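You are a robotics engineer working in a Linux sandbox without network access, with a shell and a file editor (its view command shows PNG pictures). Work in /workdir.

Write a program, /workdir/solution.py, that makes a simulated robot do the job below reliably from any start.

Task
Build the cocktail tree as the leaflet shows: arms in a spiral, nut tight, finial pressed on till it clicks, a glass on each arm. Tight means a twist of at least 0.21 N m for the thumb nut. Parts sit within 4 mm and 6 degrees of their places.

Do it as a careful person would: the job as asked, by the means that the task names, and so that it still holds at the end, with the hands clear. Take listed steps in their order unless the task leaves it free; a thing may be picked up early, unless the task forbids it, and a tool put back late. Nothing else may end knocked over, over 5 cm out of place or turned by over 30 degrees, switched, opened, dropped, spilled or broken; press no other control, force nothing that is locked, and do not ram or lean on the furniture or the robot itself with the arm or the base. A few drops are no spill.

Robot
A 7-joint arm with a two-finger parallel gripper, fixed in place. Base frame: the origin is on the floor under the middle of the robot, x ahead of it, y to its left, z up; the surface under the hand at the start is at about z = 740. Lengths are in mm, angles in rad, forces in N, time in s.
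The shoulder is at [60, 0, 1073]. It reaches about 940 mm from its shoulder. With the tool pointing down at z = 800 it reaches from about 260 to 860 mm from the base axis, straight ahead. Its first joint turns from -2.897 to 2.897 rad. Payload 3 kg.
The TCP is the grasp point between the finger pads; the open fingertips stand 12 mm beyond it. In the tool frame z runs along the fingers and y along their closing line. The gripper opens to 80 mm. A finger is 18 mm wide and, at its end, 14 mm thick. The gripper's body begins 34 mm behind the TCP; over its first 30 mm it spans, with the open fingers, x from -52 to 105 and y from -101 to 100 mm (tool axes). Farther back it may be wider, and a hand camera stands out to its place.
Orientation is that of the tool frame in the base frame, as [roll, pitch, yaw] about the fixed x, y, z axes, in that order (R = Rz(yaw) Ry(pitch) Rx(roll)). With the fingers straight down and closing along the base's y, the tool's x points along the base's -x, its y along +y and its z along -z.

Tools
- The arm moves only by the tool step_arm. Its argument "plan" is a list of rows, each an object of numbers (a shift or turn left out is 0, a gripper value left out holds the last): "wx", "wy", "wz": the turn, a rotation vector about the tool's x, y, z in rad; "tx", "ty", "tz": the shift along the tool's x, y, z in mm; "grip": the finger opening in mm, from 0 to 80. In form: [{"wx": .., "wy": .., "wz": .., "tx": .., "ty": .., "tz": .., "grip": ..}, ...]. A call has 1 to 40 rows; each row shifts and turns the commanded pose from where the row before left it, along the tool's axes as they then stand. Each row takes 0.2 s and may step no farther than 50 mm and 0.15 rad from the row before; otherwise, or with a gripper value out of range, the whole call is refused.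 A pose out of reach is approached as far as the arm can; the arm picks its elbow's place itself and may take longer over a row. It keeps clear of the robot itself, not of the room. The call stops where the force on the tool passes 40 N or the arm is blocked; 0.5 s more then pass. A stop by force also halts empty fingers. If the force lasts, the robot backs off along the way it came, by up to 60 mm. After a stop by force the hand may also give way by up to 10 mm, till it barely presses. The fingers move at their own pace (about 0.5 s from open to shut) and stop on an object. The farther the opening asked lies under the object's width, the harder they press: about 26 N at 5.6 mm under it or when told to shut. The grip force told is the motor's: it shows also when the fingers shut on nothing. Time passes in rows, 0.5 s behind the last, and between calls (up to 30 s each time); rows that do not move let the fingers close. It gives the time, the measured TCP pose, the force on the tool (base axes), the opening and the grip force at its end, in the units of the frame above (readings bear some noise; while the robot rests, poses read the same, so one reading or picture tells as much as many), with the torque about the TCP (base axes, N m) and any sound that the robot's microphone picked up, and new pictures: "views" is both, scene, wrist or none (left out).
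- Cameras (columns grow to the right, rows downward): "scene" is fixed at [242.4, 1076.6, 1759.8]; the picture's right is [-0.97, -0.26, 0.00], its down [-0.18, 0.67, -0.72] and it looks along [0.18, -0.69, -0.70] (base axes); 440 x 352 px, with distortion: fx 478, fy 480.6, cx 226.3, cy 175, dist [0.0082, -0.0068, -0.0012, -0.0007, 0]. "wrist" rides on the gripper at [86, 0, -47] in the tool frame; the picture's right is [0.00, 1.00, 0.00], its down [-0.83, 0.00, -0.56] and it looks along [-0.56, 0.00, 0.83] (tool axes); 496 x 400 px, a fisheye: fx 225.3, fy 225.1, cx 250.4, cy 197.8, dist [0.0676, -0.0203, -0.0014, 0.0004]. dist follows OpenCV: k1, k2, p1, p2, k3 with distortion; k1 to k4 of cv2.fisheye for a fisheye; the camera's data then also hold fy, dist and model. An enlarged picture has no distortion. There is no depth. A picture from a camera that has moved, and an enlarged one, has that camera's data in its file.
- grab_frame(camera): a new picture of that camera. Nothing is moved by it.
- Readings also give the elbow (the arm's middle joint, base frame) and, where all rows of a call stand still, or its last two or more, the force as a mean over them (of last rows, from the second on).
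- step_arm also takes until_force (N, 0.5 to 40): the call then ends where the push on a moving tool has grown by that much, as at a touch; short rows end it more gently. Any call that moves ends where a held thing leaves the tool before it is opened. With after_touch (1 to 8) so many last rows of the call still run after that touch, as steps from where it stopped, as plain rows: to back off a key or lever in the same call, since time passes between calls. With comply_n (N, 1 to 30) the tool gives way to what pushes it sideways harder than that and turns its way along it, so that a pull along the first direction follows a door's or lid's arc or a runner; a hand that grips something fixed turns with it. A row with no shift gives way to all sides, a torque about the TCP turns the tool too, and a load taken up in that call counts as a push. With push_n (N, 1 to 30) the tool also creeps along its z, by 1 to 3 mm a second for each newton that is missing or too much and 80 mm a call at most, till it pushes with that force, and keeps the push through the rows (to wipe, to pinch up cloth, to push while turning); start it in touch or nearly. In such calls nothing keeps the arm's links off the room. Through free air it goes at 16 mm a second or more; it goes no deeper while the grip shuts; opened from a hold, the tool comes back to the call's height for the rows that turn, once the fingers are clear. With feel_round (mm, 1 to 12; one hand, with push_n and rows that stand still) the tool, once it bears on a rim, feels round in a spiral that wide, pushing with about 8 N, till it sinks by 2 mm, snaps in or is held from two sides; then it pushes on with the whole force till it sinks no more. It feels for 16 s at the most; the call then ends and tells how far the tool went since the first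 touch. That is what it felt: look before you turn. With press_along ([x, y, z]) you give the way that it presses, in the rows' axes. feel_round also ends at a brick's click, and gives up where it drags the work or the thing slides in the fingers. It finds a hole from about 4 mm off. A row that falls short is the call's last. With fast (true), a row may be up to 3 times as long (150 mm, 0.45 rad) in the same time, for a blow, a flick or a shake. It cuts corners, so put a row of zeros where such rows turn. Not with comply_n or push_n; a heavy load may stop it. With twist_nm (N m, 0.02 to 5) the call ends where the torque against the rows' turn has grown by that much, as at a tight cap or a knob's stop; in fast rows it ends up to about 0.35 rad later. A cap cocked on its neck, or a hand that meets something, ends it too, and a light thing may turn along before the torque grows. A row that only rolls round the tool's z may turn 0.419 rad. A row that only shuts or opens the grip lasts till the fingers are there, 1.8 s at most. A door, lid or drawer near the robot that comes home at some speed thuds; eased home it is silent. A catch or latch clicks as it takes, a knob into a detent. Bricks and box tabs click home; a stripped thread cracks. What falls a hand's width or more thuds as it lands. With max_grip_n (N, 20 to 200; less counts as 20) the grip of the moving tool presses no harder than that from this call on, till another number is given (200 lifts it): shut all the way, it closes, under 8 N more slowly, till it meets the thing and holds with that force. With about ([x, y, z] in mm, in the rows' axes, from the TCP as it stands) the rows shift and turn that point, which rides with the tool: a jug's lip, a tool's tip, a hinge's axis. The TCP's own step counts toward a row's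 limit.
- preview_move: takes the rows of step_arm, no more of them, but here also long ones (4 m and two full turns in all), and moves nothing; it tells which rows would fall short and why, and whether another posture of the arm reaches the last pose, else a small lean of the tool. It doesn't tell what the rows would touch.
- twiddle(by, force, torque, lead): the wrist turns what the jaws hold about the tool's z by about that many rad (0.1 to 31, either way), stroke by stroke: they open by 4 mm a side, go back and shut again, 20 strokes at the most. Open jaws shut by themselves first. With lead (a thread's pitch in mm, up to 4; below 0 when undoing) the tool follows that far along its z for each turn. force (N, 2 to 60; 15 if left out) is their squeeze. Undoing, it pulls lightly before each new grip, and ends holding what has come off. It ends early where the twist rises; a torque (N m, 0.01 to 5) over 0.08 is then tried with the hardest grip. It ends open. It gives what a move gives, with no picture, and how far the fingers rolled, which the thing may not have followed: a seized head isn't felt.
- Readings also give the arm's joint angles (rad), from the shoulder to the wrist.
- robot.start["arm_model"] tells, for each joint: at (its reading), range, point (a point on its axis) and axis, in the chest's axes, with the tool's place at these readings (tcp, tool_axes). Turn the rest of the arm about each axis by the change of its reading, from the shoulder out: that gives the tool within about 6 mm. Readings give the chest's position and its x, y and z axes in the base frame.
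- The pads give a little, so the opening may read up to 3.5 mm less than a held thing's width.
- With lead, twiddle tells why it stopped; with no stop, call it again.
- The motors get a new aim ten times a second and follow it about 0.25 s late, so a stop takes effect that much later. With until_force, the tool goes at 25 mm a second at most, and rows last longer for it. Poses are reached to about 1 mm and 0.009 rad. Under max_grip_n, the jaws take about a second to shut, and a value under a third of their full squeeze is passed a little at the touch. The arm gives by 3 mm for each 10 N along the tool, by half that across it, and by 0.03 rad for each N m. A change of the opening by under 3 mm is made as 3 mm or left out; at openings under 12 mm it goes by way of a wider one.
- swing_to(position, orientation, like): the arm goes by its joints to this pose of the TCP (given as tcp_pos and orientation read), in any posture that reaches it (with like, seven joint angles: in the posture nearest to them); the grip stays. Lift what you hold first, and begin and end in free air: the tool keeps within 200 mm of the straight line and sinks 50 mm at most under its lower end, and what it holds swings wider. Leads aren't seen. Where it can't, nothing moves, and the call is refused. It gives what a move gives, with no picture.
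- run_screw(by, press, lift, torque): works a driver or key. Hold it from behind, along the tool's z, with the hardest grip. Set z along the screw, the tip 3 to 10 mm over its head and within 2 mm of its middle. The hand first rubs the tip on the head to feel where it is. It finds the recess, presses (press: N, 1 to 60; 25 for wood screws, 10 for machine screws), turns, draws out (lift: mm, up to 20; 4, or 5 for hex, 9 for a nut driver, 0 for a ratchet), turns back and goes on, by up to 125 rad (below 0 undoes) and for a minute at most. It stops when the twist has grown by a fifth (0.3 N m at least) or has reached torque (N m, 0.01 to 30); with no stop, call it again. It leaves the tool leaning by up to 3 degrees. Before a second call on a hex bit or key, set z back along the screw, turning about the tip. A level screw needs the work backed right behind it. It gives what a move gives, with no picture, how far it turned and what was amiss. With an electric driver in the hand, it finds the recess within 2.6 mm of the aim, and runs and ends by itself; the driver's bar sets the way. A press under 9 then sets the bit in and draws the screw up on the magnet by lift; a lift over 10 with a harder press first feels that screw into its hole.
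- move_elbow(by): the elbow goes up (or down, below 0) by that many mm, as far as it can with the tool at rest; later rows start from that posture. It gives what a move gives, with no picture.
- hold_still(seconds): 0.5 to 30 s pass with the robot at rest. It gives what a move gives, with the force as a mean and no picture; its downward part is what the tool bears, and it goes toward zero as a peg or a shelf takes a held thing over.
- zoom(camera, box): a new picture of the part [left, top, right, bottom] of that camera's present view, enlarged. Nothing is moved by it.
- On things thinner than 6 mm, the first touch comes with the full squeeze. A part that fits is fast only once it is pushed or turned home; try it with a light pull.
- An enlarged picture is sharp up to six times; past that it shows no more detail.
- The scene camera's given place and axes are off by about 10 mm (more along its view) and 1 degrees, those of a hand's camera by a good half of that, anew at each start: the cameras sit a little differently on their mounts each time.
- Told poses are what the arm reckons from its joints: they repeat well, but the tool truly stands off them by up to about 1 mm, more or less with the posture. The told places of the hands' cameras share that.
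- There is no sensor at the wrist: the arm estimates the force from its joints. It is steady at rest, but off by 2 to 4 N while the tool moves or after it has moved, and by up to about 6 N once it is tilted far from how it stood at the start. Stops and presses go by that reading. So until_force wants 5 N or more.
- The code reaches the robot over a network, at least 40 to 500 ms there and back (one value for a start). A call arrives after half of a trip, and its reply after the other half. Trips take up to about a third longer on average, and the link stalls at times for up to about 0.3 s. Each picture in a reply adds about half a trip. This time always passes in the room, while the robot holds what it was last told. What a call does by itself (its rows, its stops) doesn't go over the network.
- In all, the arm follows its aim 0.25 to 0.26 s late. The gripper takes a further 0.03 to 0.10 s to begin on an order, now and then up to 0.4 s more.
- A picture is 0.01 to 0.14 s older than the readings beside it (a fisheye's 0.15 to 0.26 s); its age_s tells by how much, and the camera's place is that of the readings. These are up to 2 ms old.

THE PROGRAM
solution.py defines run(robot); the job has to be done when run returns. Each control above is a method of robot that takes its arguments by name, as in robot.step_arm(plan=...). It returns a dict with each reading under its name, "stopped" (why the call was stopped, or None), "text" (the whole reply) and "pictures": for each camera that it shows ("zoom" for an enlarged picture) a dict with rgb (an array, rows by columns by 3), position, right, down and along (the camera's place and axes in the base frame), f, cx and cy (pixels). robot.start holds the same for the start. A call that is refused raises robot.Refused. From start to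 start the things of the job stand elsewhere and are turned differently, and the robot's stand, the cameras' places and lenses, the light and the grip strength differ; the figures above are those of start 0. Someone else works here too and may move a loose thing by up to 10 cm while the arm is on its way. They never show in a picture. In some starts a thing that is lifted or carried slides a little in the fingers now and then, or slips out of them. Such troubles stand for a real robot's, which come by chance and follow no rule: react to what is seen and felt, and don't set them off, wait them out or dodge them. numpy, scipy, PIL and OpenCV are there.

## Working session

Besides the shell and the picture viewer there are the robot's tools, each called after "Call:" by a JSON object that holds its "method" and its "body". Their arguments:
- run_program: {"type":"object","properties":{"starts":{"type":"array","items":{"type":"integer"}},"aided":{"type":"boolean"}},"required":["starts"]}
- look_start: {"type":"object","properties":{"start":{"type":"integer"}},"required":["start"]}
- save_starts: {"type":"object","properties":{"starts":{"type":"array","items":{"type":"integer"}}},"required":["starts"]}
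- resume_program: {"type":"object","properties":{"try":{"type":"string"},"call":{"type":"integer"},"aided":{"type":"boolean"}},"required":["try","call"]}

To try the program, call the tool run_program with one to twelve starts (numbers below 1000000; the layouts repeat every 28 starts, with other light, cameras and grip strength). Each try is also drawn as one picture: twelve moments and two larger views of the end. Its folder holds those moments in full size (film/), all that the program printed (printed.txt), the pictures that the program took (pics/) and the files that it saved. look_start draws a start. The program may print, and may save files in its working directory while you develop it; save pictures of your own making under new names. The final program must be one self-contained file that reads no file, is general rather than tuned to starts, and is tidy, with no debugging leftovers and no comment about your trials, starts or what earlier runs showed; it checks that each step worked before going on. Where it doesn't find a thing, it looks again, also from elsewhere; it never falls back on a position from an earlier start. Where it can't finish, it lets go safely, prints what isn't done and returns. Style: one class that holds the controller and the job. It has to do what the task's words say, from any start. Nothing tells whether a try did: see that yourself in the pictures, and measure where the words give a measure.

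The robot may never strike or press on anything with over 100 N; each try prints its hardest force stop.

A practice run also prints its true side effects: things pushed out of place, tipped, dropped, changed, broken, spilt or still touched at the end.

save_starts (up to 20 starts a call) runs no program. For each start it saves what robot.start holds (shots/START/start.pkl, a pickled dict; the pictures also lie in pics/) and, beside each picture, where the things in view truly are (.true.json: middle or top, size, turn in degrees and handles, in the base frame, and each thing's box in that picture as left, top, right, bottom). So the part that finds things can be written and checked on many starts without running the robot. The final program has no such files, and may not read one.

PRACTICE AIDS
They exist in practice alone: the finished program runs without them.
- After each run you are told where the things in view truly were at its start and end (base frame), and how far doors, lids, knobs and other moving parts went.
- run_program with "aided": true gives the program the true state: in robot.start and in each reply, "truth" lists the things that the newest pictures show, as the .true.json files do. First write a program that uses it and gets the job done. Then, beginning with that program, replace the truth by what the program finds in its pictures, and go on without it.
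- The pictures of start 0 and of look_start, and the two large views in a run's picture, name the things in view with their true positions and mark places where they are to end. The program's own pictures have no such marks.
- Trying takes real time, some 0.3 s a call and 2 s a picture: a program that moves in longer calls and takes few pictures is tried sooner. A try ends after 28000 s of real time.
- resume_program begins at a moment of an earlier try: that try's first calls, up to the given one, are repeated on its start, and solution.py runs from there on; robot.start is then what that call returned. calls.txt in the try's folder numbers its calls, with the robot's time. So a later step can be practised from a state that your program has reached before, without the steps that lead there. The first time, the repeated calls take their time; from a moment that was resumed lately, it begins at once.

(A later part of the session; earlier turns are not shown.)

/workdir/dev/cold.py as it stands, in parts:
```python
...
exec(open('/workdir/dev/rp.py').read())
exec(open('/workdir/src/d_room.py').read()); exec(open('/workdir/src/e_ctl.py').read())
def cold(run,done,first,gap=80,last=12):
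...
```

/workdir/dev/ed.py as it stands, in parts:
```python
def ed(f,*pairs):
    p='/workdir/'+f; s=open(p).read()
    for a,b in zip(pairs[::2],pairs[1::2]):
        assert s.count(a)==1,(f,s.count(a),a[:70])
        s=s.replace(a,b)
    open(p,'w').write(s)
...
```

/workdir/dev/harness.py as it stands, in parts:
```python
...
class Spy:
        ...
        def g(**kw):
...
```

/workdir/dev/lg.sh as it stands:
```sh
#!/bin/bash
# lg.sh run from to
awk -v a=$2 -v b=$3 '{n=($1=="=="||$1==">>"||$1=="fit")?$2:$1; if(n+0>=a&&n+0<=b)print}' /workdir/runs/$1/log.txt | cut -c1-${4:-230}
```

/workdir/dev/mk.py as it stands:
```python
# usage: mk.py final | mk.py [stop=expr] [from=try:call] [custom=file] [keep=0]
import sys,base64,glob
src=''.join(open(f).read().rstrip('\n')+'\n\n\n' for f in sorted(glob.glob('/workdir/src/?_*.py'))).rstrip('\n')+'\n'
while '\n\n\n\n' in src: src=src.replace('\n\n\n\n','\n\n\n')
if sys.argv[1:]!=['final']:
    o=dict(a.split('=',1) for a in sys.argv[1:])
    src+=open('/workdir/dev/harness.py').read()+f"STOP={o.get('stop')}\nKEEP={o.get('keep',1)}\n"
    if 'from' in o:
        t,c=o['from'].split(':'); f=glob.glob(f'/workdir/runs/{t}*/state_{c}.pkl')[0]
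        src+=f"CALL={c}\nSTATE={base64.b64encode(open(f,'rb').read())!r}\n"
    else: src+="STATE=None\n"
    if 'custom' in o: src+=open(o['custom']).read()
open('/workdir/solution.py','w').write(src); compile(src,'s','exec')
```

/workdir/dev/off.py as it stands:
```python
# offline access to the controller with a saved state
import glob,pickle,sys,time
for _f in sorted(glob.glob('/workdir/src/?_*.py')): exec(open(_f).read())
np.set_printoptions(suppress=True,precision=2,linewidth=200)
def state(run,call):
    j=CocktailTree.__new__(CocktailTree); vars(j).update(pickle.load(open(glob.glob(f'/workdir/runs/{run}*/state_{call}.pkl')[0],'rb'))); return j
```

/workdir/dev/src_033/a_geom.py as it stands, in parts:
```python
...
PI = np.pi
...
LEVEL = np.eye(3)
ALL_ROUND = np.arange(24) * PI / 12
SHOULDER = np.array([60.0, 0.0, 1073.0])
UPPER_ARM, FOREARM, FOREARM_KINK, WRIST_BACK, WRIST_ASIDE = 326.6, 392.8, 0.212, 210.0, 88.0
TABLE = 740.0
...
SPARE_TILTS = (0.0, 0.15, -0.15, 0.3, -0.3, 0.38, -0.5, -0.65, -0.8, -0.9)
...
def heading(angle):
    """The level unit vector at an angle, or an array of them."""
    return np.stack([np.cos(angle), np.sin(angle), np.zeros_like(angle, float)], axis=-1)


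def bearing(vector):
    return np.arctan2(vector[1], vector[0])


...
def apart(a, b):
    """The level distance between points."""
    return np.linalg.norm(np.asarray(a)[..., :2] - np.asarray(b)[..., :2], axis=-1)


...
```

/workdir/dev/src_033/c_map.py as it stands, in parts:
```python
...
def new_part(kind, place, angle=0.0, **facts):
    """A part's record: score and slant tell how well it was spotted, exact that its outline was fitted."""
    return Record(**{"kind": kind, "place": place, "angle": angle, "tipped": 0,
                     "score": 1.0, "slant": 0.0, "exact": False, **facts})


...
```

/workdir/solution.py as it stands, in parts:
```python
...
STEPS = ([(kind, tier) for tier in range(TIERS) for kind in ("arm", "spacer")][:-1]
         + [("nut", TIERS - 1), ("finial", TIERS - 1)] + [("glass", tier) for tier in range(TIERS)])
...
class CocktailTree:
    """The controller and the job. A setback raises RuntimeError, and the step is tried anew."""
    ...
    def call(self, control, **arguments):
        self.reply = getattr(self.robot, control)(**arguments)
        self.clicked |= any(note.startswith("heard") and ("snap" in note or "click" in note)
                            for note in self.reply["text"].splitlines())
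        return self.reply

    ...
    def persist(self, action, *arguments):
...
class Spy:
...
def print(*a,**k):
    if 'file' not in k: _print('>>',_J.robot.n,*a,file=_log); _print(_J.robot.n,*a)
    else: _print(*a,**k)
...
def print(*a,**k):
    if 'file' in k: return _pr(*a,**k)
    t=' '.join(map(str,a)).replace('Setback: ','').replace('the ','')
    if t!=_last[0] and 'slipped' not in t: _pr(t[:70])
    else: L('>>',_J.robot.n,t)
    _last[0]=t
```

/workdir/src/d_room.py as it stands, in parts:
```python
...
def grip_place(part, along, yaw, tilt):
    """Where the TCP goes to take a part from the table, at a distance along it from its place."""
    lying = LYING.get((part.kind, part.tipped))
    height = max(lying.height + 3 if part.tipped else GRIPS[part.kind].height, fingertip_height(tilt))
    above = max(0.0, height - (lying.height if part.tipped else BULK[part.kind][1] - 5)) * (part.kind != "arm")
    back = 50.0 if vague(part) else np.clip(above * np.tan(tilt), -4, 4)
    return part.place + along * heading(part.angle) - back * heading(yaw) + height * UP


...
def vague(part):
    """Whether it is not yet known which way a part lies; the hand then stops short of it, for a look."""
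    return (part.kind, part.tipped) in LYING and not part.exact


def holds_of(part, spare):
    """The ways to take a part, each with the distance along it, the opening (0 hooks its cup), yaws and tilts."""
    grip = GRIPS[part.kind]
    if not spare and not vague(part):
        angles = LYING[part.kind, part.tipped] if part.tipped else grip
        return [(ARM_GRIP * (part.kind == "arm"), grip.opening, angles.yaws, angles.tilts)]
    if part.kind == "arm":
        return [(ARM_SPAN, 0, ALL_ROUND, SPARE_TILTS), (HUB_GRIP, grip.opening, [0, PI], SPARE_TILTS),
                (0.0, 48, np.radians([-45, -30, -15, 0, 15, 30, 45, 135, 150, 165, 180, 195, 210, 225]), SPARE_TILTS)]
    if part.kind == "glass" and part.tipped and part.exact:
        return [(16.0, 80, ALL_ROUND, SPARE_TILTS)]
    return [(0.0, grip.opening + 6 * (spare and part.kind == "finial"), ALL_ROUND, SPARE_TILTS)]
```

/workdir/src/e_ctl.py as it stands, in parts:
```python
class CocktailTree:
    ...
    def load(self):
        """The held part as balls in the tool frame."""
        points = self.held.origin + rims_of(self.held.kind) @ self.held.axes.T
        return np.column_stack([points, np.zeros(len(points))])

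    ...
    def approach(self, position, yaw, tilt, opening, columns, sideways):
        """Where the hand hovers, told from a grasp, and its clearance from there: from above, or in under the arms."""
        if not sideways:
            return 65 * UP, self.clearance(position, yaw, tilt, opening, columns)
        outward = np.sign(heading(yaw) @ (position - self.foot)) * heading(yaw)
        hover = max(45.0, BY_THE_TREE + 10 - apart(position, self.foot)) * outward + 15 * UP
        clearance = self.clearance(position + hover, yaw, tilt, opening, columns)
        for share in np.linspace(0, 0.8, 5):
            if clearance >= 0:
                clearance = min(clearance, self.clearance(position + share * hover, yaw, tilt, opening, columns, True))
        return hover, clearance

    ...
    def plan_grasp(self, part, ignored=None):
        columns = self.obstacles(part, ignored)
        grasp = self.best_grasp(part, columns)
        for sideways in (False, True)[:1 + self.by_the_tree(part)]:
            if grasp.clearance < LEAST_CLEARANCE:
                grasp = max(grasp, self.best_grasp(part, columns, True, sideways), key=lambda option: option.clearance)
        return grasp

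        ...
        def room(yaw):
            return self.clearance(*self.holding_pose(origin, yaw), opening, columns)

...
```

```bash
cd /workdir; cat > dev/mkres.py <<'E'
# mkres.py run:call[:drop_last_built] ...  -> dev/c7.py (resume several saved states; chosen by tcp)
import sys,base64,glob
items=[]
for a in sys.argv[1:]:
    t,c,*k=a.split(':'); items.append((base64.b64encode(open(glob.glob(f'/workdir/runs/{t}/state_{c}.pkl')[0],'rb').read()),int(c),int(k[0]) if k else 0))
open('/workdir/dev/c7.py','w').write(f'RES={items!r}\n'+'''
def run(robot):
    global _J
    S=[(pickle.loads(base64.b64decode(b)),c,k) for b,c,k in RES]
    st,c,k=min(S,key=lambda s:np.linalg.norm(np.array(s[0]['reply']['tcp_pos'])-robot.start['tcp_pos']))
    j=_J=CocktailTree.__new__(CocktailTree); vars(j).update(st); j.robot=Spy(robot,c); j.doubted=[]; j.balked=[]
    if k: del j.built[-k:]
    try:
        j.persist(j.recover); j.persist(j.do_step,*STEPS[len(j.built)]); print('DONE',j.built[-1])
    except RuntimeError as e: print('FAILED',e)
    j.persist(j.recover); j.persist(j.withdraw)
''')
E
python3 dev/mkres.py 033_start4:541 033_start11:495 033_start0:531:1 033_start1:774 033_start6:489 && python3 dev/mk.py custom=dev/c7.py && ls -la solution.py
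```

```text
-rw-r--r-- 1 agent agent 4090894 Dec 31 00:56 solution.py
```

Call:
{"method": "resume_program", "body": {"try": "033_start4", "call": 541}}

```text
start 4: the program ran to its end; ended at 1284 s after 49 calls; force stops 0; side effects: none; picture: runs/034_start4/film.png
truly, at the start (base frame, mm): tree arm middle [103.0, 707.0, 746.0], turned 50.0 degrees; banded shooter glass middle [531.0, -25.0, 768.0], turned -177.0 degrees; tree spacer middle [455.0, 214.0, 747.0], turned 29.0 degrees; tree arm middle [161.0, 552.0, 746.0], turned 36.0 degrees; banded shooter glass middle [321.0, 139.0, 768.0], turned 38.0 degrees; tree spacer middle [294.0, 360.0, 747.0], turned 2.0 degrees; tree arm middle [227.0, 434.0, 746.0], turned -5.0 degrees; banded shooter glass middle [773.0, 199.0, 768.0], turned -52.0 degrees; tree spacer middle [530.0, 156.0, 747.0], turned 105.0 degrees; tree arm middle [307.0, 758.0, 746.0], turned 49.0 degrees; banded shooter glass middle [592.0, 58.0, 768.0], turned 12.0 degrees; tree spacer middle [600.0, -51.0, 747.0], turned -115.0 degrees; tree arm middle [303.0, 612.0, 746.0], turned 59.0 degrees; banded shooter glass middle [471.0, 145.0, 768.0], turned 176.0 degrees; tree spacer middle [528.0, 103.0, 747.0], turned -128.0 degrees; tree arm middle [401.0, 536.0, 746.0], turned 58.0 degrees
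truly, at the end (base frame, mm): tree arm middle [452.0, 386.0, 852.0], turned 60.0 degrees; banded shooter glass middle [531.0, -25.0, 768.0], turned -177.0 degrees; tree spacer middle [427.0, 342.0, 789.0], turned -81.0 degrees; tree arm middle [477.0, 342.0, 826.0], turned 0.0 degrees; banded shooter glass middle [321.0, 139.0, 768.0], turned 38.0 degrees; tree spacer middle [427.0, 342.0, 815.0], turned -73.0 degrees; tree arm middle [402.0, 298.0, 776.0], turned -120.0 degrees; banded shooter glass middle [773.0, 199.0, 768.0], turned -52.0 degrees; tree spacer middle [427.0, 342.0, 868.0], turned 74.0 degrees; tree arm middle [402.0, 386.0, 879.0], turned 120.0 degrees; banded shooter glass middle [592.0, 58.0, 768.0], turned 12.0 degrees; tree spacer middle [427.0, 342.0, 841.0], turned 138.0 degrees; tree arm middle [453.0, 298.0, 801.0], turned -59.0 degrees; banded shooter glass middle [744.0, 56.0, 768.0], turned 58.0 degrees; tree spacer middle [427.0, 342.0, 895.0], turned -56.0 degrees; tree arm middle [376.0, 342.0, 903.0], turned -180.0 degrees
587 DONE ('arm', 5)
```

Call:
{"method": "resume_program", "body": {"try": "033_start11", "call": 495}}

```text
start 11: the program ran to its end; ended at 1146 s after 59 calls; force stops 0; side effects: none; picture: runs/035_start11/film.png
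truly, at the start (base frame, mm): tree arm middle [111.0, 731.0, 746.0], turned 158.0 degrees; banded shooter glass middle [657.0, 105.0, 768.0], turned 56.0 degrees; tree spacer middle [388.0, 271.0, 747.0], turned 24.0 degrees; tree arm middle [160.0, 548.0, 746.0], turned -115.0 degrees; banded shooter glass middle [507.0, 16.0, 768.0], turned 161.0 degrees; tree spacer middle [582.0, 133.0, 747.0], turned 112.0 degrees; tree arm middle [256.0, 371.0, 746.0], turned -105.0 degrees; banded shooter glass middle [641.0, -27.0, 768.0], turned -51.0 degrees; tree spacer middle [656.0, 179.0, 747.0], turned 6.0 degrees; tree arm middle [329.0, 813.0, 746.0], turned 23.0 degrees; banded shooter glass middle [726.0, 261.0, 768.0], turned -79.0 degrees; tree spacer middle [539.0, -88.0, 747.0], turned -140.0 degrees; tree arm middle [291.0, 713.0, 746.0], turned 11.0 degrees; banded shooter glass middle [489.0, 147.0, 768.0], turned -126.0 degrees; tree spacer middle [346.0, 160.0, 747.0], turned 21.0 degrees; tree arm middle [348.0, 581.0, 746.0], turned 0.0 degrees
truly, at the end (base frame, mm): tree arm middle [402.0, 436.0, 879.0], turned 120.0 degrees; banded shooter glass middle [657.0, 105.0, 768.0], turned 56.0 degrees; tree spacer middle [427.0, 392.0, 789.0], turned -18.0 degrees; tree arm middle [477.0, 392.0, 826.0], turned 0.0 degrees; banded shooter glass middle [507.0, 16.0, 768.0], turned 161.0 degrees; tree spacer middle [427.0, 392.0, 841.0], turned 40.0 degrees; tree arm middle [402.0, 348.0, 776.0], turned -120.0 degrees; banded shooter glass middle [750.0, 46.0, 768.0], turned 18.0 degrees; tree spacer middle [427.0, 392.0, 868.0], turned 142.0 degrees; tree arm middle [376.0, 392.0, 902.0], turned -180.0 degrees; banded shooter glass middle [726.0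, 261.0, 768.0], turned -79.0 degrees; tree spacer middle [427.0, 392.0, 894.0], turned 48.0 degrees; tree arm middle [452.0, 436.0, 852.0], turned 60.0 degrees; banded shooter glass middle [489.0, 147.0, 768.0], turned -126.0 degrees; tree spacer middle [427.0, 392.0, 815.0], turned -38.0 degrees; tree arm middle [452.0, 348.0, 801.0], turned -60.0 degrees
520 Setback: the arm is not where it seemed.
550 DONE ('arm', 5)
```

```bash
cd /workdir; dev/lg.sh 035_start11 500 526 170; dev/lg.sh 034_start4 548 568 170
```

```text
500 t1050 unwind<reach_for<take p[302.5, 459.9, 1050.1] F[0.4, -1.0, 1.7] Mz-0.11 g30.0 e-2 q[-0.1 -0.   1.5]  
501 t1052 travel<reach_for<take p[365.8, 548.0, 914.5] F[-0.2, 0.1, -0.1] Mz-0.35 g47.9 e54 q[-0.3 -0.2  2.1]  
503 t1055 travel<reach_for<take p[364.9, 547.9, 820.8] F[2.2, 2.0, -1.3] Mz-0.28 g47.9 e73 q[-0.3 -0.2  2.1]  
   fit 504 arm locate_on_end share 0.37 at [368.97 544.47 739.92] d[ 4.13  0.61 -0.08] w[-0.  -0.  -3.6]
   fit 504 arm locate_leaning share 0.85 at [367.84 544.7  742.25] d[ 3.44 -0.25  0.28] w[-1.   0.9 -5.4]
505 t1060 close_in<grab<shift p[366.7, 544.7, 801.4] F[0.5, -1.1, 0.8] Mz-0.16 g47.9 e95 q[-0.5 -0.   2.1]  
506 t1062 close_in<grab<shift p[366.5, 544.8, 759.2] F[1.7, -1.4, -1.2] Mz0.01 g47.9 e141 q[-0.7  0.3  1.9]  
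507 t1063 close_in<grab<shift p[367.7, 544.3, 756.2] F[2.0, -1.6, -0.1] Mz-0.05 g47.9 e141 q[-0.6  0.3  1.9]  
508 t1064 set_grip<pinch<grab p[367.7, 544.3, 756.1] F[1.5, -1.9, 0.0] Mz-0.06 g24.1 e141 q[-0.6  0.3  1.9]  
509 t1068 draw_out<shift<take p[343.3, 611.4, 759.1] F[1.5, -0.5, 0.2] Mz-0.44 g24.1 e120 q[-0.6  0.3  2. ]  
510 t1069 raise_elbow<travel<put_down p[342.9, 611.4, 759.1] F[0.3, -0.3, 0.3] Mz-0.33 g24.1 e107 q[-0.5  0.2  2. ]  ['out of reach, approached as far as the arm can: row
511 t1078 travel<put_down<shift p[313.7, 605.3, 873.4] F[-0.8, -1.6, -1.7] Mz-0.25 g24.1 e-129 q[ 0.7 -0.2 -1.9]  
512 t1080 travel<put_down<shift p[309.5, 605.1, 800.7] F[0.1, -2.5, -1.0] Mz-0.34 g24.1 e-125 q[ 0.7 -0.4 -2.2]  
513 t1081 raise_elbow<travel<put_down p[310.2, 604.3, 801.4] F[0.7, -1.1, -1.7] Mz-0.38 g24.1 e-66 q[ 0.3 -0.  -2.4]  ['out of reach, approached as far as the arm can: ro
514 t1084 lower_to<put_down<shift p[310.0, 604.1, 756.4] F[-0.3, -0.1, -1.4] Mz-0.1 g24.1 e-68 q[ 0.3 -0.  -2.4]  
515 t1085 set_grip<release<put_down p[309.7, 604.3, 756.4] F[-0.3, -0.8, -0.9] Mz-0.14 g48.2 e-68 q[ 0.3 -0.  -2.5]  
516 t1086 rise<put_down<shift p[309.5, 603.8, 826.7] F[1.9, -2.6, 0.5] Mz-0.3 g48.2 e-64 q[ 0.3 -0.  -2.4]  
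517 t1093 travel<reach_for<take p[254.8, 594.0, 915.6] F[3.4, -1.8, 1.8] Mz-0.13 g30.1 e69 q[-0.6  0.1  1.1]  
519 t1095 travel<reach_for<take p[255.0, 593.9, 820.9] F[0.0, 0.9, -0.2] Mz-0.17 g30.1 e85 q[-0.5  0.2  1. ]  
   fit 520 arm locate_on_end share 0.38 at [308.13 601.51 739.86] d[ 2.84  2.07 -0.14] w[ 0.  -0.  -7.5]
>> 520 Setback: the arm is not where it seemed.
521 t1098 rise<recover<_p p[255.1, 592.9, 919.9] F[0.6, -2.8, -0.8] Mz-0.14 g30.1 e69 q[-0.6  0.1  1. ]  
523 t1104 travel<look_out<search p[328.1, 484.6, 1049.5] F[-0.7, -2.0, 2.4] Mz-0.25 g79.8 e24 q[-0.4 -0.2 -0.9]  
525 t1110 travel<reach_for<take p[253.9, 608.1, 914.1] F[3.2, 0.9, 0.7] Mz-0.2 g29.7 e80 q[-0.6  0.2  1.3]  
548 t1214 raise_elbow<travel<reach_for p[440.9, 489.1, 915.2] F[0.1, -0.8, 0.3] Mz0.03 g48.4 e143 q[-0.9  0.3  2.1]  ['out of reach, approached as far as the arm can: row
550 t1216 raise_elbow<travel<reach_for p[440.8, 489.3, 915.2] F[0.0, -0.8, 0.1] Mz0.05 g48.4 e143 q[-0.9  0.3  2.1]  ['out of reach, approached as far as the arm can: row
551 t1219 travel<reach_for<take p[439.6, 491.7, 821.3] F[-0.4, 0.0, 0.5] Mz0.05 g48.4 e166 q[-0.9  0.5  2. ]  
552 t1220 raise_elbow<travel<reach_for p[439.5, 492.4, 822.0] F[0.5, -0.8, 0.8] Mz-0.11 g48.4 e147 q[-0.8  0.4  2.1]  ['out of reach, approached as far as the arm can: ro
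   fit 553 arm locate_on_end share 0.39 at [437.22 500.82 739.89] d[-10.26   0.18  -0.11] w[0.  0.  1.5]
   fit 553 arm locate_leaning share 0.88 at [434.91 501.24 743.19] d[-10.95  -1.93   3.25] w[-9.5  2.4  2.3]
554 t1224 close_in<grab<shift p[435.2, 500.7, 800.6] F[-1.2, 0.7, 1.4] Mz0.2 g48.4 e150 q[-0.8  0.5  2. ]  
555 t1226 close_in<grab<shift p[435.1, 500.9, 758.4] F[0.5, -0.5, 0.6] Mz0.19 g48.4 e150 q[-0.7  0.5  2. ]  
556 t1227 close_in<grab<shift p[435.0, 501.3, 756.2] F[0.4, -0.2, 1.3] Mz0.18 g48.4 e149 q[-0.7  0.5  2. ]  
557 t1228 set_grip<pinch<grab p[435.0, 501.3, 756.1] F[0.4, -0.2, 1.3] Mz0.14 g28.4 e149 q[-0.7  0.5  2. ]  
558 t1232 draw_out<shift<take p[437.8, 564.3, 758.7] F[-1.1, -1.0, 1.0] Mz0.06 g28.4 e123 q[-0.7  0.5  2.1]  
559 t1233 raise_elbow<travel<put_down p[437.8, 564.3, 758.9] F[-1.2, -1.0, 1.1] Mz0.09 g28.4 e123 q[-0.7  0.5  2.1]  ['out of reach, approached as far as the arm can: row
560 t1242 travel<put_down<shift p[322.6, 557.0, 846.9] F[-0.8, -0.1, 0.4] Mz0.03 g27.7 e-70 q[ 0.4  0.1 -1.8]  
561 t1243 travel<put_down<shift p[308.5, 554.9, 801.4] F[0.6, 0.8, 0.4] Mz0.27 g27.7 e-86 q[ 0.4 -0.1 -2.2]  
562 t1246 lower_to<put_down<shift p[309.5, 554.5, 755.6] F[-0.8, 0.5, 0.8] Mz0.33 g27.7 e-85 q[ 0.4 -0.1 -2.2]  
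563 t1247 set_grip<release<put_down p[308.4, 555.0, 755.6] F[-0.6, 0.0, 0.4] Mz0.29 g47.7 e-85 q[ 0.4 -0.1 -2.2]  
564 t1248 rise<put_down<shift p[308.7, 553.9, 826.2] F[-0.4, 0.9, -0.4] Mz0.09 g47.7 e-81 q[ 0.4 -0.  -2.2]  
565 t1254 travel<reach_for<take p[253.3, 546.5, 915.0] F[-0.5, 0.4, 1.2] Mz0.02 g29.7 e37 q[-0.4 -0.1  1.2]  
567 t1257 travel<reach_for<take p[253.6, 546.5, 819.4] F[-1.9, -0.4, 1.1] Mz0.08 g29.7 e56 q[-0.3  0.   1.2]  
   fit 568 arm locate_on_end share 0.89 at [308.52 554.66 740.37] d[ 0.   -0.18  0.37] w[ 0.  -0.   3.2]
```

Call:
{"method": "resume_program", "body": {"try": "033_start0", "call": 531}}

```text
start 0: the program ran to its end; ended at 1636 s after 73 calls; force stops 0; side effects: none; picture: runs/036_start0/film.png
truly, at the start (base frame, mm): tree arm middle [506.0, 488.0, 746.0], turned -107.0 degrees; banded shooter glass middle [408.0, -235.0, 768.0], turned 66.0 degrees; tree spacer middle [352.0, -143.0, 747.0], turned -42.0 degrees; tree arm middle [495.0, 315.0, 746.0], turned -116.0 degrees; banded shooter glass middle [647.0, -388.0, 768.0], turned -94.0 degrees; tree spacer middle [307.0, -76.0, 747.0], turned 42.0 degrees; tree arm middle [384.0, 93.0, 746.0], turned -125.0 degrees; banded shooter glass middle [384.0, -351.0, 768.0], turned 40.0 degrees; tree spacer middle [331.0, -35.0, 747.0], turned 144.0 degrees; tree arm middle [654.0, 409.0, 746.0], turned -37.0 degrees; banded shooter glass middle [539.0, -375.0, 768.0], turned 145.0 degrees; tree spacer middle [516.0, -447.0, 747.0], turned 134.0 degrees; tree arm middle [746.0, 257.0, 746.0], turned 17.0 degrees; banded shooter glass middle [643.0, -538.0, 768.0], turned -81.0 degrees; tree spacer middle [573.0, -313.0, 747.0], turned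 126.0 degrees; tree arm middle [655.0, 105.0, 746.0], turned 52.0 degrees
truly, at the end (base frame, mm): tree arm middle [473.0, 12.0, 906.0], turned 134.0 degrees; banded shooter glass middle [408.0, -235.0, 768.0], turned 66.0 degrees; tree spacer middle [508.0, -24.0, 789.0], turned -123.0 degrees; tree arm middle [544.0, -60.0, 828.0], turned -46.0 degrees; banded shooter glass middle [647.0, -388.0, 768.0], turned -94.0 degrees; tree spacer middle [508.0, -24.0, 815.0], turned 34.0 degrees; tree arm middle [460.0, -38.0, 776.0], turned -165.0 degrees; banded shooter glass middle [384.0, -351.0, 768.0], turned 40.0 degrees; tree spacer middle [508.0, -25.0, 867.0], turned -79.0 degrees; tree arm middle [522.0, 24.0, 880.0], turned 74.0 degrees; banded shooter glass middle [539.0, -375.0, 768.0], turned 145.0 degrees; tree spacer middle [508.0, -25.0, 893.0], turned -112.0 degrees; tree arm middle [557.0, -12.0, 854.0], turned 14.0 degrees; banded shooter glass middle [643.0, -538.0, 768.0], turned -81.0 degrees; tree spacer middle [509.0, -24.0, 841.0], turned -135.0 degrees; tree arm middle [496.0, -73.0, 802.0], turned -105.0 degrees
535 Setback: the hand has no room to take the finial.
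537 Setback: the hand has no room to take the finial.
559 Setback: no finial is in sight.
599 DONE ('finial', 5)
```

Call:
{"method": "resume_program", "body": {"try": "033_start1", "call": 774}}

```text
start 1: the program ran to its end; ended at 2397 s after 192 calls; force stops 0; side effects: none; picture: runs/037_start1/film.png
truly, at the start (base frame, mm): tree arm middle [103.0, 677.0, 746.0], turned -120.0 degrees; banded shooter glass middle [586.0, 174.0, 768.0], turned 108.0 degrees; tree spacer middle [483.0, 76.0, 747.0], turned 26.0 degrees; tree arm middle [225.0, 385.0, 746.0], turned 8.0 degrees; banded shooter glass middle [570.0, 88.0, 768.0], turned 24.0 degrees; tree spacer middle [507.0, 217.0, 747.0], turned -118.0 degrees; tree arm middle [343.0, 495.0, 746.0], turned 17.0 degrees; banded shooter glass middle [823.0, 198.0, 768.0], turned -6.0 degrees; tree spacer middle [266.0, 252.0, 747.0], turned -24.0 degrees; tree arm middle [280.0, 841.0, 746.0], turned 158.0 degrees; banded shooter glass middle [675.0, 2.0, 768.0], turned 122.0 degrees; tree spacer middle [531.0, -114.0, 747.0], turned 178.0 degrees; tree arm middle [307.0, 623.0, 746.0], turned 108.0 degrees; banded shooter glass middle [687.0, 141.0, 768.0], turned 170.0 degrees; tree spacer middle [490.0, 15.0, 747.0], turned 74.0 degrees; tree arm middle [421.0, 618.0, 746.0], turned 95.0 degrees
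truly, at the end (base frame, mm): tree arm middle [453.0, 386.0, 854.0], turned 59.0 degrees; banded shooter glass middle [383.0, 264.0, 801.0], turned 3.0 degrees; tree spacer middle [427.0, 342.0, 841.0], turned 52.0 degrees; tree arm middle [402.0, 298.0, 776.0], turned -120.0 degrees; banded shooter glass middle [518.0, 341.0, 853.0], turned -141.0 degrees; tree spacer middle [427.0, 342.0, 789.0], turned 161.0 degrees; tree arm middle [452.0, 298.0, 802.0], turned -60.0 degrees; banded shooter glass middle [530.0, 309.0, 760.0], turned -62.0 degrees; tree spacer middle [427.0, 342.0, 815.0], turned -20.0 degrees; tree arm middle [376.0, 343.0, 906.0], turned 179.0 degrees; banded shooter glass middle [383.0, 421.0, 905.0], turned -43.0 degrees; tree spacer middle [427.0, 342.0, 893.0], turned -172.0 degrees; tree arm middle [477.0, 342.0, 828.0], turned -1.0 degrees; banded shooter glass middle [472.0, 264.0, 827.0], turned -41.0 degrees; tree spacer middle [427.0, 343.0, 867.0], turned 85.0 degrees; tree arm middle [402.0, 386.0, 880.0], turned 119.0 degrees
792 Setback: the hand has no room to take the glass.
794 Setback: the hand has no room to take the glass.
816 Setback: no glass is in sight.
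834 Setback: the hand has no room to take the glass.
836 Setback: the hand has no room to take the glass.
858 Setback: no glass is in sight.
876 Setback: the hand has no room to take the glass.
878 Setback: the hand has no room to take the glass.
900 Setback: no glass is in sight.
918 Setback: the hand has no room to take the glass.
920 Setback: the hand has no room to take the glass.
942 Setback: no glass is in sight.
960 Setback: the hand has no room to take the glass.
962 Setback: the hand has no room to take the glass.
962 FAILED the hand has no room to take the glass
```

```bash
cd /workdir; python3 - <<'E'
exec(open('dev/ed.py').read())
ed('src/d_room.py','''    back = 50.0 if vague(part) else np.clip''','''    back = 50.0 if vague(part) and tilt > -0.4 else np.clip''')
E
cat > /tmp/t1.py <<'E'
exec(open('/workdir/dev/off.py').read())
def show(j,p):
    t=time.time(); g=j.plan_grasp(p)
    print(p.kind,p.place,p.tipped,p.exact,'r',apart(p.place,j.foot).round(),'clear %.1f'%g.clearance,'rank',g.rank,'yaw',round(np.degrees(g.yaw)),'tilt',round(g.tilt,2),g.hover,round(time.time()-t,1),'s')
j=state('037_start1',962); print(j.foot,j.room.walls,j.room.leaflet)
for p in j.doubted[-1:]: show(j,p)
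j.parts=[]
for a in range(0,360,45):
    a=np.radians(a); show(j,new_part('glass',np.array([530,309,740.])-14*heading(a),a,tipped=1,exact=True))
E
python3 /tmp/t1.py; dev/lg.sh 037_start1 786 794 170; ls runs/037_start1/pics | tail -3; ls runs/037_start1/film | tail -3
```

```text
[427.09 341.62 740.  ] [(array([1., 0., 0.]), np.float64(459.46992587234666)), (array([-0., -1., -0.]), np.float64(597.1139633313318))] (np.float64(204.16046010950626), np.float64(-213.11396333133177), np.float64(206.88603666866823))
glass [515.21 301.36 740.  ] 1 True r 97.0 clear -0.7 rank 0 yaw -23 tilt -0.56 [ 64.89 -27.73  15.  ] 1.3 s
glass [516. 309. 740.] 1 True r 95.0 clear -0.4 rank 0 yaw 165 tilt 0.32 [ 66.79 -17.9   15.  ] 1.3 s
glass [520.1 299.1 740. ] 1 True r 102.0 clear -0.3 rank 0 yaw 165 tilt 0.3 [ 67.79 -18.17  15.  ] 1.3 s
glass [530. 295. 740.] 1 True r 113.0 clear -0.0 rank 0 yaw -35 tilt -0.8 [ 56.99 -40.14  15.  ] 1.3 s
glass [539.9 299.1 740. ] 1 True r 121.0 clear -0.1 rank 0 yaw -25 tilt -0.56 [ 65.3  -30.23  15.  ] 1.3 s
glass [544. 309. 740.] 1 True r 121.0 clear -0.2 rank 0 yaw -30 tilt -0.5 [ 62.66 -36.18  15.  ] 1.3 s
glass [539.9 318.9 740. ] 1 True r 115.0 clear -0.3 rank 0 yaw 95 tilt 0.3 [  6.52 -72.29  15.  ] 1.3 s
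glass [530. 323. 740.] 1 True r 105.0 clear -0.7 rank 0 yaw 110 tilt 0.15 [ 24.52 -66.79  15.  ] 1.3 s
glass [520.1 318.9 740. ] 1 True r 96.0 clear -0.1 rank 0 yaw 100 tilt 0.21 [ 11.96 -68.94  15.  ] 1.3 s
786 t1853 travel<look_out<search p[723.2, 146.0, 1051.1] F[0.1, 0.1, 0.8] Mz-0.06 g80.0 e-39 q[ 0.4 -0.1  0.4]  
788 t1862 travel<reach_for<take p[552.8, 271.1, 915.6] F[0.8, -1.1, 1.5] Mz-0.02 g68.0 e-151 q[ 1.  -0.3 -2. ]  
789 t1863 raise_elbow<travel<reach_for p[552.7, 271.1, 915.8] F[-0.1, 1.8, 0.0] Mz0.07 g68.0 e-53 q[ 0.4  0.2 -2.3]  ['out of reach, approached as far as the arm can: row
791 t1866 travel<reach_for<take p[553.8, 271.1, 829.8] F[0.4, -0.9, 0.5] Mz-0.08 g68.0 e-70 q[ 0.4  0.1 -2.3]  
   fit 792 glass locate_on_end share 0.29 at [508.01 285.31 739.75] d[ -2.95 -10.28  -0.25] w[-0. -0. -0.]
   fit 792 glass locate_on_side share 0.85 at [553.95 321.38 757.43] d[ 0.01 -3.3  -0.13] w[-2.7  0.5 -0. ]
   fit 792 glass locate_on_side share 0.86 at [554.47 321.03 757.67] d[0.12 4.46 0.99] w[11.7  0.5  0. ]
>> 792 Setback: the hand has no room to take the glass.
793 t1871 rise<recover<_p p[553.7, 270.7, 920.1] F[1.0, 1.6, 0.9] Mz0.15 g68.0 e-56 q[ 0.4  0.2 -2.3]  
>> 794 Setback: the hand has no room to take the glass.
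996_wrist.png
998_wrist.json
998_wrist.png
09_1603s.png
10_1982s.png
11_2397s.png
```

```bash
cd /workdir; python3 - <<'E'
exec(open('dev/ed.py').read())
ed('src/e_ctl.py','''            if clearance >= 0:
                clearance = min(''','''            if clearance > -12:
                clearance = min(''')
ed('src/d_room.py','''        return [(16.0, 80, ALL_ROUND, SPARE_TILTS)]
''','''        return [(16.0, 80, ALL_ROUND, SPARE_TILTS), (16.0, 60, LENGTHWISE, SPARE_TILTS)]
''','''(0.0, 48, np.radians([-45, -30, -15, 0, 15, 30, 45, 135, 150, 165, 180, 195, 210, 225]), SPARE_TILTS)]''','''(0.0, 48, LENGTHWISE, SPARE_TILTS)]''')
ed('src/a_geom.py','''ALL_ROUND = np.arange(24) * PI / 12
''','''ALL_ROUND = np.arange(24) * PI / 12
LENGTHWISE = ALL_ROUND[np.abs(np.sin(ALL_ROUND)) < 0.6]
''')
E
python3 /tmp/t1.py | tail -9; cat > /tmp/t3.py <<'E'
exec(open('/workdir/dev/off.py').read())
from multiprocessing import Pool
j=state('037_start1',962); j.parts=[]; j.balked=[]
def f(a):
    kind,n,r,az,ang=a; j.built=STEPS[:n]
    pl=j.foot+r*heading(az+bearing(j.foot-SHOULDER))
    if kind=='glass': p=new_part(kind,pl-14*heading(ang),ang,tipped=1,exact=True)
    else: p=new_part(kind,pl,ang,exact=True)
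    return j.plan_grasp(p).clearance
rng=np.random.default_rng(0)
with Pool(2) as P:
  for kind,n,rs in (('glass',16,(95,120,150)),('spacer',7,(80,100,130)),('nut',11,(85,110,140)),('finial',12,(90,115,150))):
    for r in rs:
        c=P.map(f,[(kind,n,r,az,rng.uniform(0,6.28)) for az in np.arange(12)*PI/6])
        print(kind,r,np.round(c).astype(int))
E
timeout 500 python3 /tmp/t3.py
```

```text
glass [515.21 301.36 740.  ] 1 True r 97.0 clear -8.4 rank 0 yaw 12 tilt -0.5 [69.46 14.79 15.  ] 2.2 s
glass [516. 309. 740.] 1 True r 95.0 clear -7.5 rank 0 yaw -15 tilt -0.36 [ 0.  0. 65.] 2.2 s
glass [520.1 299.1 740. ] 1 True r 102.0 clear -8.8 rank 0 yaw -15 tilt -0.36 [ 0.  0. 65.] 2.1 s
glass [530. 295. 740.] 1 True r 113.0 clear -10.2 rank 0 yaw -20 tilt -0.36 [ 0.  0. 65.] 2.0 s
glass [539.9 299.1 740. ] 1 True r 121.0 clear -9.8 rank 0 yaw -10 tilt -0.44 [ 0.  0. 65.] 2.0 s
glass [544. 309. 740.] 1 True r 121.0 clear -9.1 rank 0 yaw -15 tilt -0.44 [ 0.  0. 65.] 2.2 s
glass [539.9 318.9 740. ] 1 True r 115.0 clear -7.6 rank 0 yaw 10 tilt -0.56 [70.25 12.19 15.  ] 2.1 s
glass [530. 323. 740.] 1 True r 105.0 clear -6.8 rank 0 yaw 10 tilt -0.56 [68.74 11.93 15.  ] 2.2 s
glass [520.1 318.9 740. ] 1 True r 96.0 clear -7.2 rank 0 yaw 10 tilt -0.5 [67.81 11.76 15.  ] 2.2 s
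glass 95 [ -7  -3  -4  -4  10   6  -2   2  -9 -10 -11 -12]
glass 120 [-5 -2  7 10 13  7  6  8 -1 -1 -5 -6]
glass 150 [-2  8 16 19 16 11  9 12 13 14 11 -3]
spacer 80 [-7 -4  7  7  9  5  3  1  1  1 -5 -7]
spacer 100 [-6 -4 15 23 25 15  8  5  8 13 -3 -6]
spacer 130 [-1  7 23 25 28 22 10 12  8  7  9 -2]
nut 85 [-7 -5 -2  0 13  4  5  5  1  1 -5 -7]
nut 110 [-5 -4  1  6 18 15  9  7 11 19  1 -5]
nut 140 [-1  6  9  7  9 23 11 13 10 10  8 -2]
finial 90 [-7 -5 -2  0 11  4  6  6  2  2 -5 -7]
finial 115 [-5 -4  2  9  7 10  8  8 18  7  1 -4]
finial 150 [ 0  7 12 13 15  7 19 21 18 18  7 -3]
```

```bash
cd /workdir; python3 dev/mk.py final && python3 dev/lint.py; cat runs/027_start20/printed.txt | head -30; head -3 runs/027_start20/calls.txt | cut -c1-200; grep -n -i "stop" runs/027_start20/calls.txt | cut -c1-160 | head
```

```text
unused top ['run']
unused methods ['__init__', 'fit_arm', 'fit_spacer', 'fit_nut', 'fit_finial', 'fit_glass']
unused attrs set()
unused fields []
unused local fit_spacer {'_seat'}
undefined self set()
1776 lines
Setback: the arm was stopped on its way.
Setback: the arm sits badly in the fingers.
Setback: the finial slipped out of the fingers.
Setback: the finial sits badly in the fingers.
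Setback: the finial sits badly in the fingers.
Setback: the finial is not on its seat.
Setback: the finial slipped out of the fingers.
Setback: the glass slipped out of the fingers.
Setback: the hand has no room to take the glass.
Setback: the hand has no room to take the glass.
Setback: no glass is in sight.
Setback: the hand has no room to take the glass.
Setback: the hand has no room to take the glass.
Setback: no glass is in sight.
Setback: the hand has no room to take the glass.
Setback: the hand has no room to take the glass.
Stopped, as the hand has no room to take the glass. Not done: glass 6.
1 1.1 s step_arm
2 2.6 s step_arm
3 5.2 s swing_to
```

```bash
cd /workdir; ls runs/027_start20; sed -n 1,140p runs/027_start20/calls.txt | awk '{printf "%s:%s%s ",$1,$2,substr($4,1,2)}'; echo; ls runs/027_start20/pics | head -5; head -c 600 runs/027_start20/pics/$(ls runs/027_start20/pics | grep json | head -1)
```

```text
calls.txt
cold.pkl
film
film.png
pics
printed.txt
solution.py
1:1.1st 2:2.6st 3:5.2sw 4:10.5st 5:10.9zo 6:15.2st 7:15.6zo 8:17.9st 9:18.4zo 10:22.7st 11:23.1zo 12:26.2st 13:26.6zo 14:28.9st 15:29.3zo 16:32.7st 17:33.1gr 18:40.7st 19:41.1gr 20:48.2st 21:48.6gr 22:56.4st 23:56.8gr 24:72.8st 25:73.2gr 26:75.5st 27:75.9zo 28:77.4st 29:80.1st 30:81.2st 31:82.5st 32:86.7st 33:87.1zo 34:89.0st 35:89.4zo 36:91.5st 37:93.8st 38:94.2zo 39:95.6st 40:96.7st 41:97.8st 42:99.3st 43:99.7zo 44:106.1st 45:107.4st 46:108.7st 47:109.1zo 48:113.9st 49:114.3gr 50:116.9st 51:117.3zo 52:118.9st 53:121.5st 54:122.7st 55:124.9st 56:128.9st 57:129.3zo 58:130.8st 59:131.2zo 60:133.3st 61:136.2st 62:137.5st 63:138.8st 64:139.2zo 65:145.8st 66:146.2gr 67:148.5st 68:148.9zo 69:150.3st 70:153.0st 71:154.1st 72:155.2st 73:157.0st 74:158.3st 75:162.0st 76:162.4zo 77:164.5st 78:164.9zo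 79:167.2st 80:168.3st 81:170.4st 82:170.8zo 83:172.5st 84:176.4st 85:179.3st 86:180.6st 87:182.0st 88:183.9st 89:184.3gr 90:186.6st 91:187.0zo 92:188.4st 93:191.1st 94:192.2st 95:193.5st 96:197.6st 97:198.1zo 98:200.0st 99:200.4zo 100:202.6st 101:203.7st 102:205.8st 103:206.2zo 104:207.6st 105:208.7st 106:209.8st 107:211.3st 108:211.7zo 109:217.1st 110:218.4st 111:219.7st 112:220.1zo 113:224.3st 114:224.7gr 115:227.1st 116:227.5zo 117:229.0st 118:231.7st 119:232.8st 120:234.1st 121:239.4st 122:239.9zo 123:241.4st 124:241.8zo 125:243.9st 126:246.9st 127:248.2st 128:249.4st 129:249.8zo 130:256.2st 131:256.6gr 132:258.9st 133:259.3zo 134:260.7st 135:263.4st 136:264.6st 137:265.9st 138:269.4st 139:269.8zo 140:271.9st 
000_scene.json
000_scene.png
000_wrist.json
000_wrist.png
007_zoom.json
{"position": [761.4, 465.8, 1402.9], "right": [-0.9105, 0.4135, 0.0], "down": [0.2528, 0.5566, -0.7913], "along": [-0.3272, -0.7205, -0.6114], "f": 385.9, "cx": 226.3, "cy": 175.0, "fy": 388.0, "dist": [0.0082, -0.0068, -0.0012, -0.0007, 0], "model": "radial", "age_s": 0.024}
```

```bash
cd /workdir; python3 dev/mk.py "stop=('do_step','spacer',1)" keep=0; python3 - <<'E'
import json,glob
for f in sorted(glob.glob('/workdir/runs/027_start20/pics/*.json'))[14:26]:
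    d=json.load(open(f)); print(f[-16:],d['position'],d['along'])
E
```

```text
cs/044_zoom.json [381.6, -324.8, 1014.9] [0.6093, -0.3408, -0.716]
cs/046_zoom.json [264.3, -253.6, 1015.1] [0.6093, -0.3407, -0.716]
cs/050_zoom.json [263.5, -253.8, 959.9] [0.6095, -0.3409, -0.7158]
cs/056_zoom.json [264.0, -254.9, 945.0] [0.6106, -0.3364, -0.7169]
cs/061_zoom.json [264.2, -254.0, 875.8] [0.612, -0.3401, -0.7139]
s/064_wrist.json [257.1, -251.2, 984.7] [-0.078, -0.2796, -0.9569]
cs/066_zoom.json [256.7, -251.4, 890.9] [-0.0775, -0.28, -0.9569]
cs/074_zoom.json [384.0, -322.0, 1053.8] [0.2085, -0.1991, -0.9575]
cs/076_zoom.json [346.3, -280.6, 1054.1] [0.2085, -0.1993, -0.9575]
cs/082_zoom.json [345.5, -280.8, 1040.9] [0.2015, -0.1959, -0.9597]
s/085_wrist.json [593.4, -189.9, 945.3] [-0.4118, 0.5616, -0.7177]
cs/087_zoom.json [593.2, -187.5, 850.5] [-0.4116, 0.5618, -0.7176]
```

Call:
{"method": "run_program", "body": {"starts": [20]}}

```text
start 20: the program ran to its end; ended at 188 s after 89 calls; force stops 0; side effects: none; picture: runs/038_start20/film.png
truly, at the start (base frame, mm): tree arm middle [759.0, -57.0, 746.0], turned -84.0 degrees; banded shooter glass middle [194.0, -247.0, 768.0], turned 47.0 degrees; tree spacer middle [63.0, -293.0, 747.0], turned 15.0 degrees; tree arm middle [600.0, -65.0, 746.0], turned -50.0 degrees; banded shooter glass middle [133.0, -392.0, 768.0], turned -154.0 degrees; tree spacer middle [239.0, -315.0, 747.0], turned 107.0 degrees; tree arm middle [536.0, -111.0, 746.0], turned -54.0 degrees; banded shooter glass middle [46.0, -438.0, 768.0], turned 37.0 degrees; tree spacer middle [257.0, -239.0, 747.0], turned -97.0 degrees; tree arm middle [823.0, -284.0, 746.0], turned -68.0 degrees; banded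 shooter glass middle [211.0, -421.0, 768.0], turned 120.0 degrees; tree spacer middle [26.0, -553.0, 747.0], turned -132.0 degrees; tree arm middle [662.0, -219.0, 746.0], turned -58.0 degrees; banded shooter glass middle [-54.0, -497.0, 768.0], turned -122.0 degrees; tree spacer middle [148.0, -524.0, 747.0], turned -130.0 degrees; tree arm middle [365.0, -159.0, 746.0], turned 172.0 degrees
truly, at the end (base frame, mm): tree arm middle [759.0, -57.0, 746.0], turned -84.0 degrees; banded shooter glass middle [194.0, -247.0, 768.0], turned 47.0 degrees; tree spacer middle [63.0, -293.0, 747.0], turned 15.0 degrees; tree arm middle [600.0, -65.0, 746.0], turned -50.0 degrees; banded shooter glass middle [133.0, -392.0, 768.0], turned -154.0 degrees; tree spacer middle [392.0, -326.0, 790.0], turned 169.0 degrees; tree arm middle [348.0, -352.0, 800.0], turned -150.0 degrees; banded shooter glass middle [46.0, -438.0, 768.0], turned 37.0 degrees; tree spacer middle [257.0, -239.0, 747.0], turned -97.0 degrees; tree arm middle [823.0, -284.0, 746.0], turned -68.0 degrees; banded shooter glass middle [211.0, -421.0, 768.0], turned 120.0 degrees; tree spacer middle [26.0, -553.0, 747.0], turned -132.0 degrees; tree arm middle [662.0, -219.0, 746.0], turned -58.0 degrees; banded shooter glass middle [-54.0, -497.0, 768.0], turned -122.0 degrees; tree arm middle [348.0, -302.0, 774.0], turned 150.0 degrees; banded shooter glass middle [33.0, -645.0, 768.0], turned 171.0 degrees
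```

```bash
cd /workdir; python3 - <<'E'
import json,glob,cv2,numpy as np
fs=sorted(glob.glob('/workdir/runs/027_start20/pics/*.json'))[24:33]
ims=[]
for f in fs:
    d=json.load(open(f)); print(f[-16:],d['position'],d['along'])
    im=cv2.imread(f[:-5]+'.png'); k=330/max(im.shape[:2]); im=cv2.resize(im,None,fx=k,fy=k,interpolation=cv2.INTER_AREA)
    ims.append(cv2.copyMakeBorder(im,0,330-im.shape[0],0,330-im.shape[1],0))
cv2.imwrite('v/m.png',np.vstack([np.hstack(ims[:4]),np.hstack(ims[4:8])]))
E
dev/lg.sh 038_start20 64 80 150
```

```text
s/085_wrist.json [593.4, -189.9, 945.3] [-0.4118, 0.5616, -0.7177]
cs/087_zoom.json [593.2, -187.5, 850.5] [-0.4116, 0.5618, -0.7176]
cs/096_zoom.json [385.0, -336.3, 1013.4] [0.6113, 0.3533, -0.7082]
cs/099_zoom.json [263.6, -400.5, 1013.1] [0.6132, 0.3482, -0.709]
cs/103_zoom.json [265.8, -398.4, 931.1] [0.784, 0.4437, -0.4341]
s/112_wrist.json [548.6, -261.9, 945.8] [-0.1271, 0.6902, -0.7124]
cs/114_zoom.json [569.5, -224.2, 851.6] [-0.3039, 0.6267, -0.7175]
cs/121_zoom.json [385.9, -335.7, 1014.8] [0.602, 0.3522, -0.7166]
cs/123_zoom.json [265.5, -402.2, 1015.3] [0.601, 0.3513, -0.7179]
   fit 64 spacer find_on_tree share 0.75 at [ 394.08 -327.8   780.09] d[-1.15  0.45 -1.91] w[-0.  0. -0.]
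== 64 do_step ('arm', 1) 17:15
65 t151 travel<reach_for<take p[537.5, -116.0, 915.8] F[-1.9, -0.3, -0.7] Mz0.16 g30.4 e-30 q[ 0.6  0.  -2.5]  
67 t154 travel<reach_for<take p[538.9, -114.5, 820.8] F[1.0, 0.1, -1.5] Mz0.2 g30.4 e-63 q[ 0.5 -0.1 -2.4]  
   fit 68 arm locate_on_end share 0.87 at [507.3  -69.84 740.73] d[ 0.88 -0.23  0.73] w[ 0.  -0.  -0.2]
69 t156 close_in<grab<take p[539.2, -115.5, 801.3] F[1.1, 0.9, 0.3] Mz0.23 g30.4 e-68 q[ 0.5 -0.2 -2.4]  
70 t159 close_in<grab<take p[539.6, -115.5, 760.5] F[1.2, 0.1, -0.4] Mz0.26 g30.4 e-75 q[ 0.4 -0.2 -2.3]  
71 t160 close_in<grab<take p[540.0, -114.8, 755.0] F[1.0, 0.1, -1.7] Mz0.18 g30.4 e-76 q[ 0.4 -0.2 -2.3]  
72 t161 set_grip<pinch<grab p[539.9, -114.7, 755.0] F[1.1, 0.4, -1.4] Mz0.19 g7.3 e-76 q[ 0.4 -0.2 -2.3]  
73 t166 travel<bring_camera<over_stud p[464.2, -289.8, 983.6] F[1.2, -0.1, -1.6] Mz0.3 g7.3 e3 q[ 0.3  0.3 -1.4]  
   fit 74 stud over_stud share 0.92 at [ 393.06 -326.83  740.01] d[-0.25  0.01  0.01] w[-0.  0.  0.]
75 t168 over_stud<fit_arm<_p p[343.6, -356.3, 982.4] F[0.9, -0.1, -1.7] Mz0.15 g7.3 e4 q[ 0.1  0.3 -1.7]  
   fit 76 arm look_in_hand share 0.93 at [ 392.03 -327.82  968.79] d[-0.67  0.1   1.17] w[-0.  -0.2  0.3]
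77 t171 settle<align<over_stud p[343.6, -355.6, 957.4] F[2.3, -0.3, -0.6] Mz0.23 g7.3 e2 q[ 0.1  0.3 -1.7]  
78 t172 settle<align<over_stud p[344.7, -356.1, 957.5] F[2.0, -1.1, -0.2] Mz0.19 g7.3 e1 q[ 0.1  0.3 -1.7]  
79 t173 settle<align<over_stud p[343.9, -354.6, 957.5] F[2.4, -1.4, -1.5] Mz0.15 g7.3 e2 q[ 0.1  0.3 -1.7]  
80 t175 lower_to<sink<threaded p[344.3, -354.8, 927.1] F[0.7, -0.6, -0.1] Mz0.23 g7.3 e-1 q[ 0.1  0.3 -1.7]  
```

View /workdir/v/m.png

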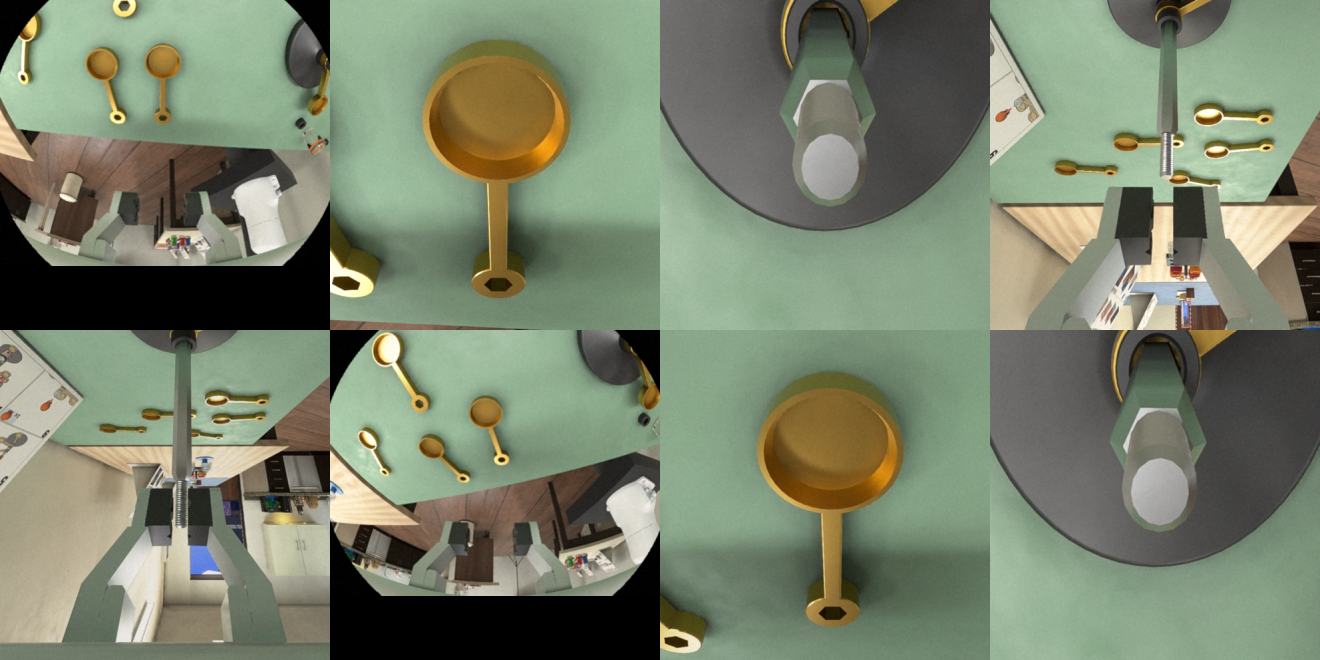

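```bash
cd /workdir; cat > solution.py <<'E'
def run(robot):
    print(robot.start['text'][:900])
    r=robot.hold_still(seconds=1); print(r['finger_gap'],r['grip_force'],r['ft_force'])
    r=robot.step_arm(plan=[{'grip':0.}]); print(r['finger_gap'],r['grip_force'],r['ft_force'])
E
```

```text
(no output)
```

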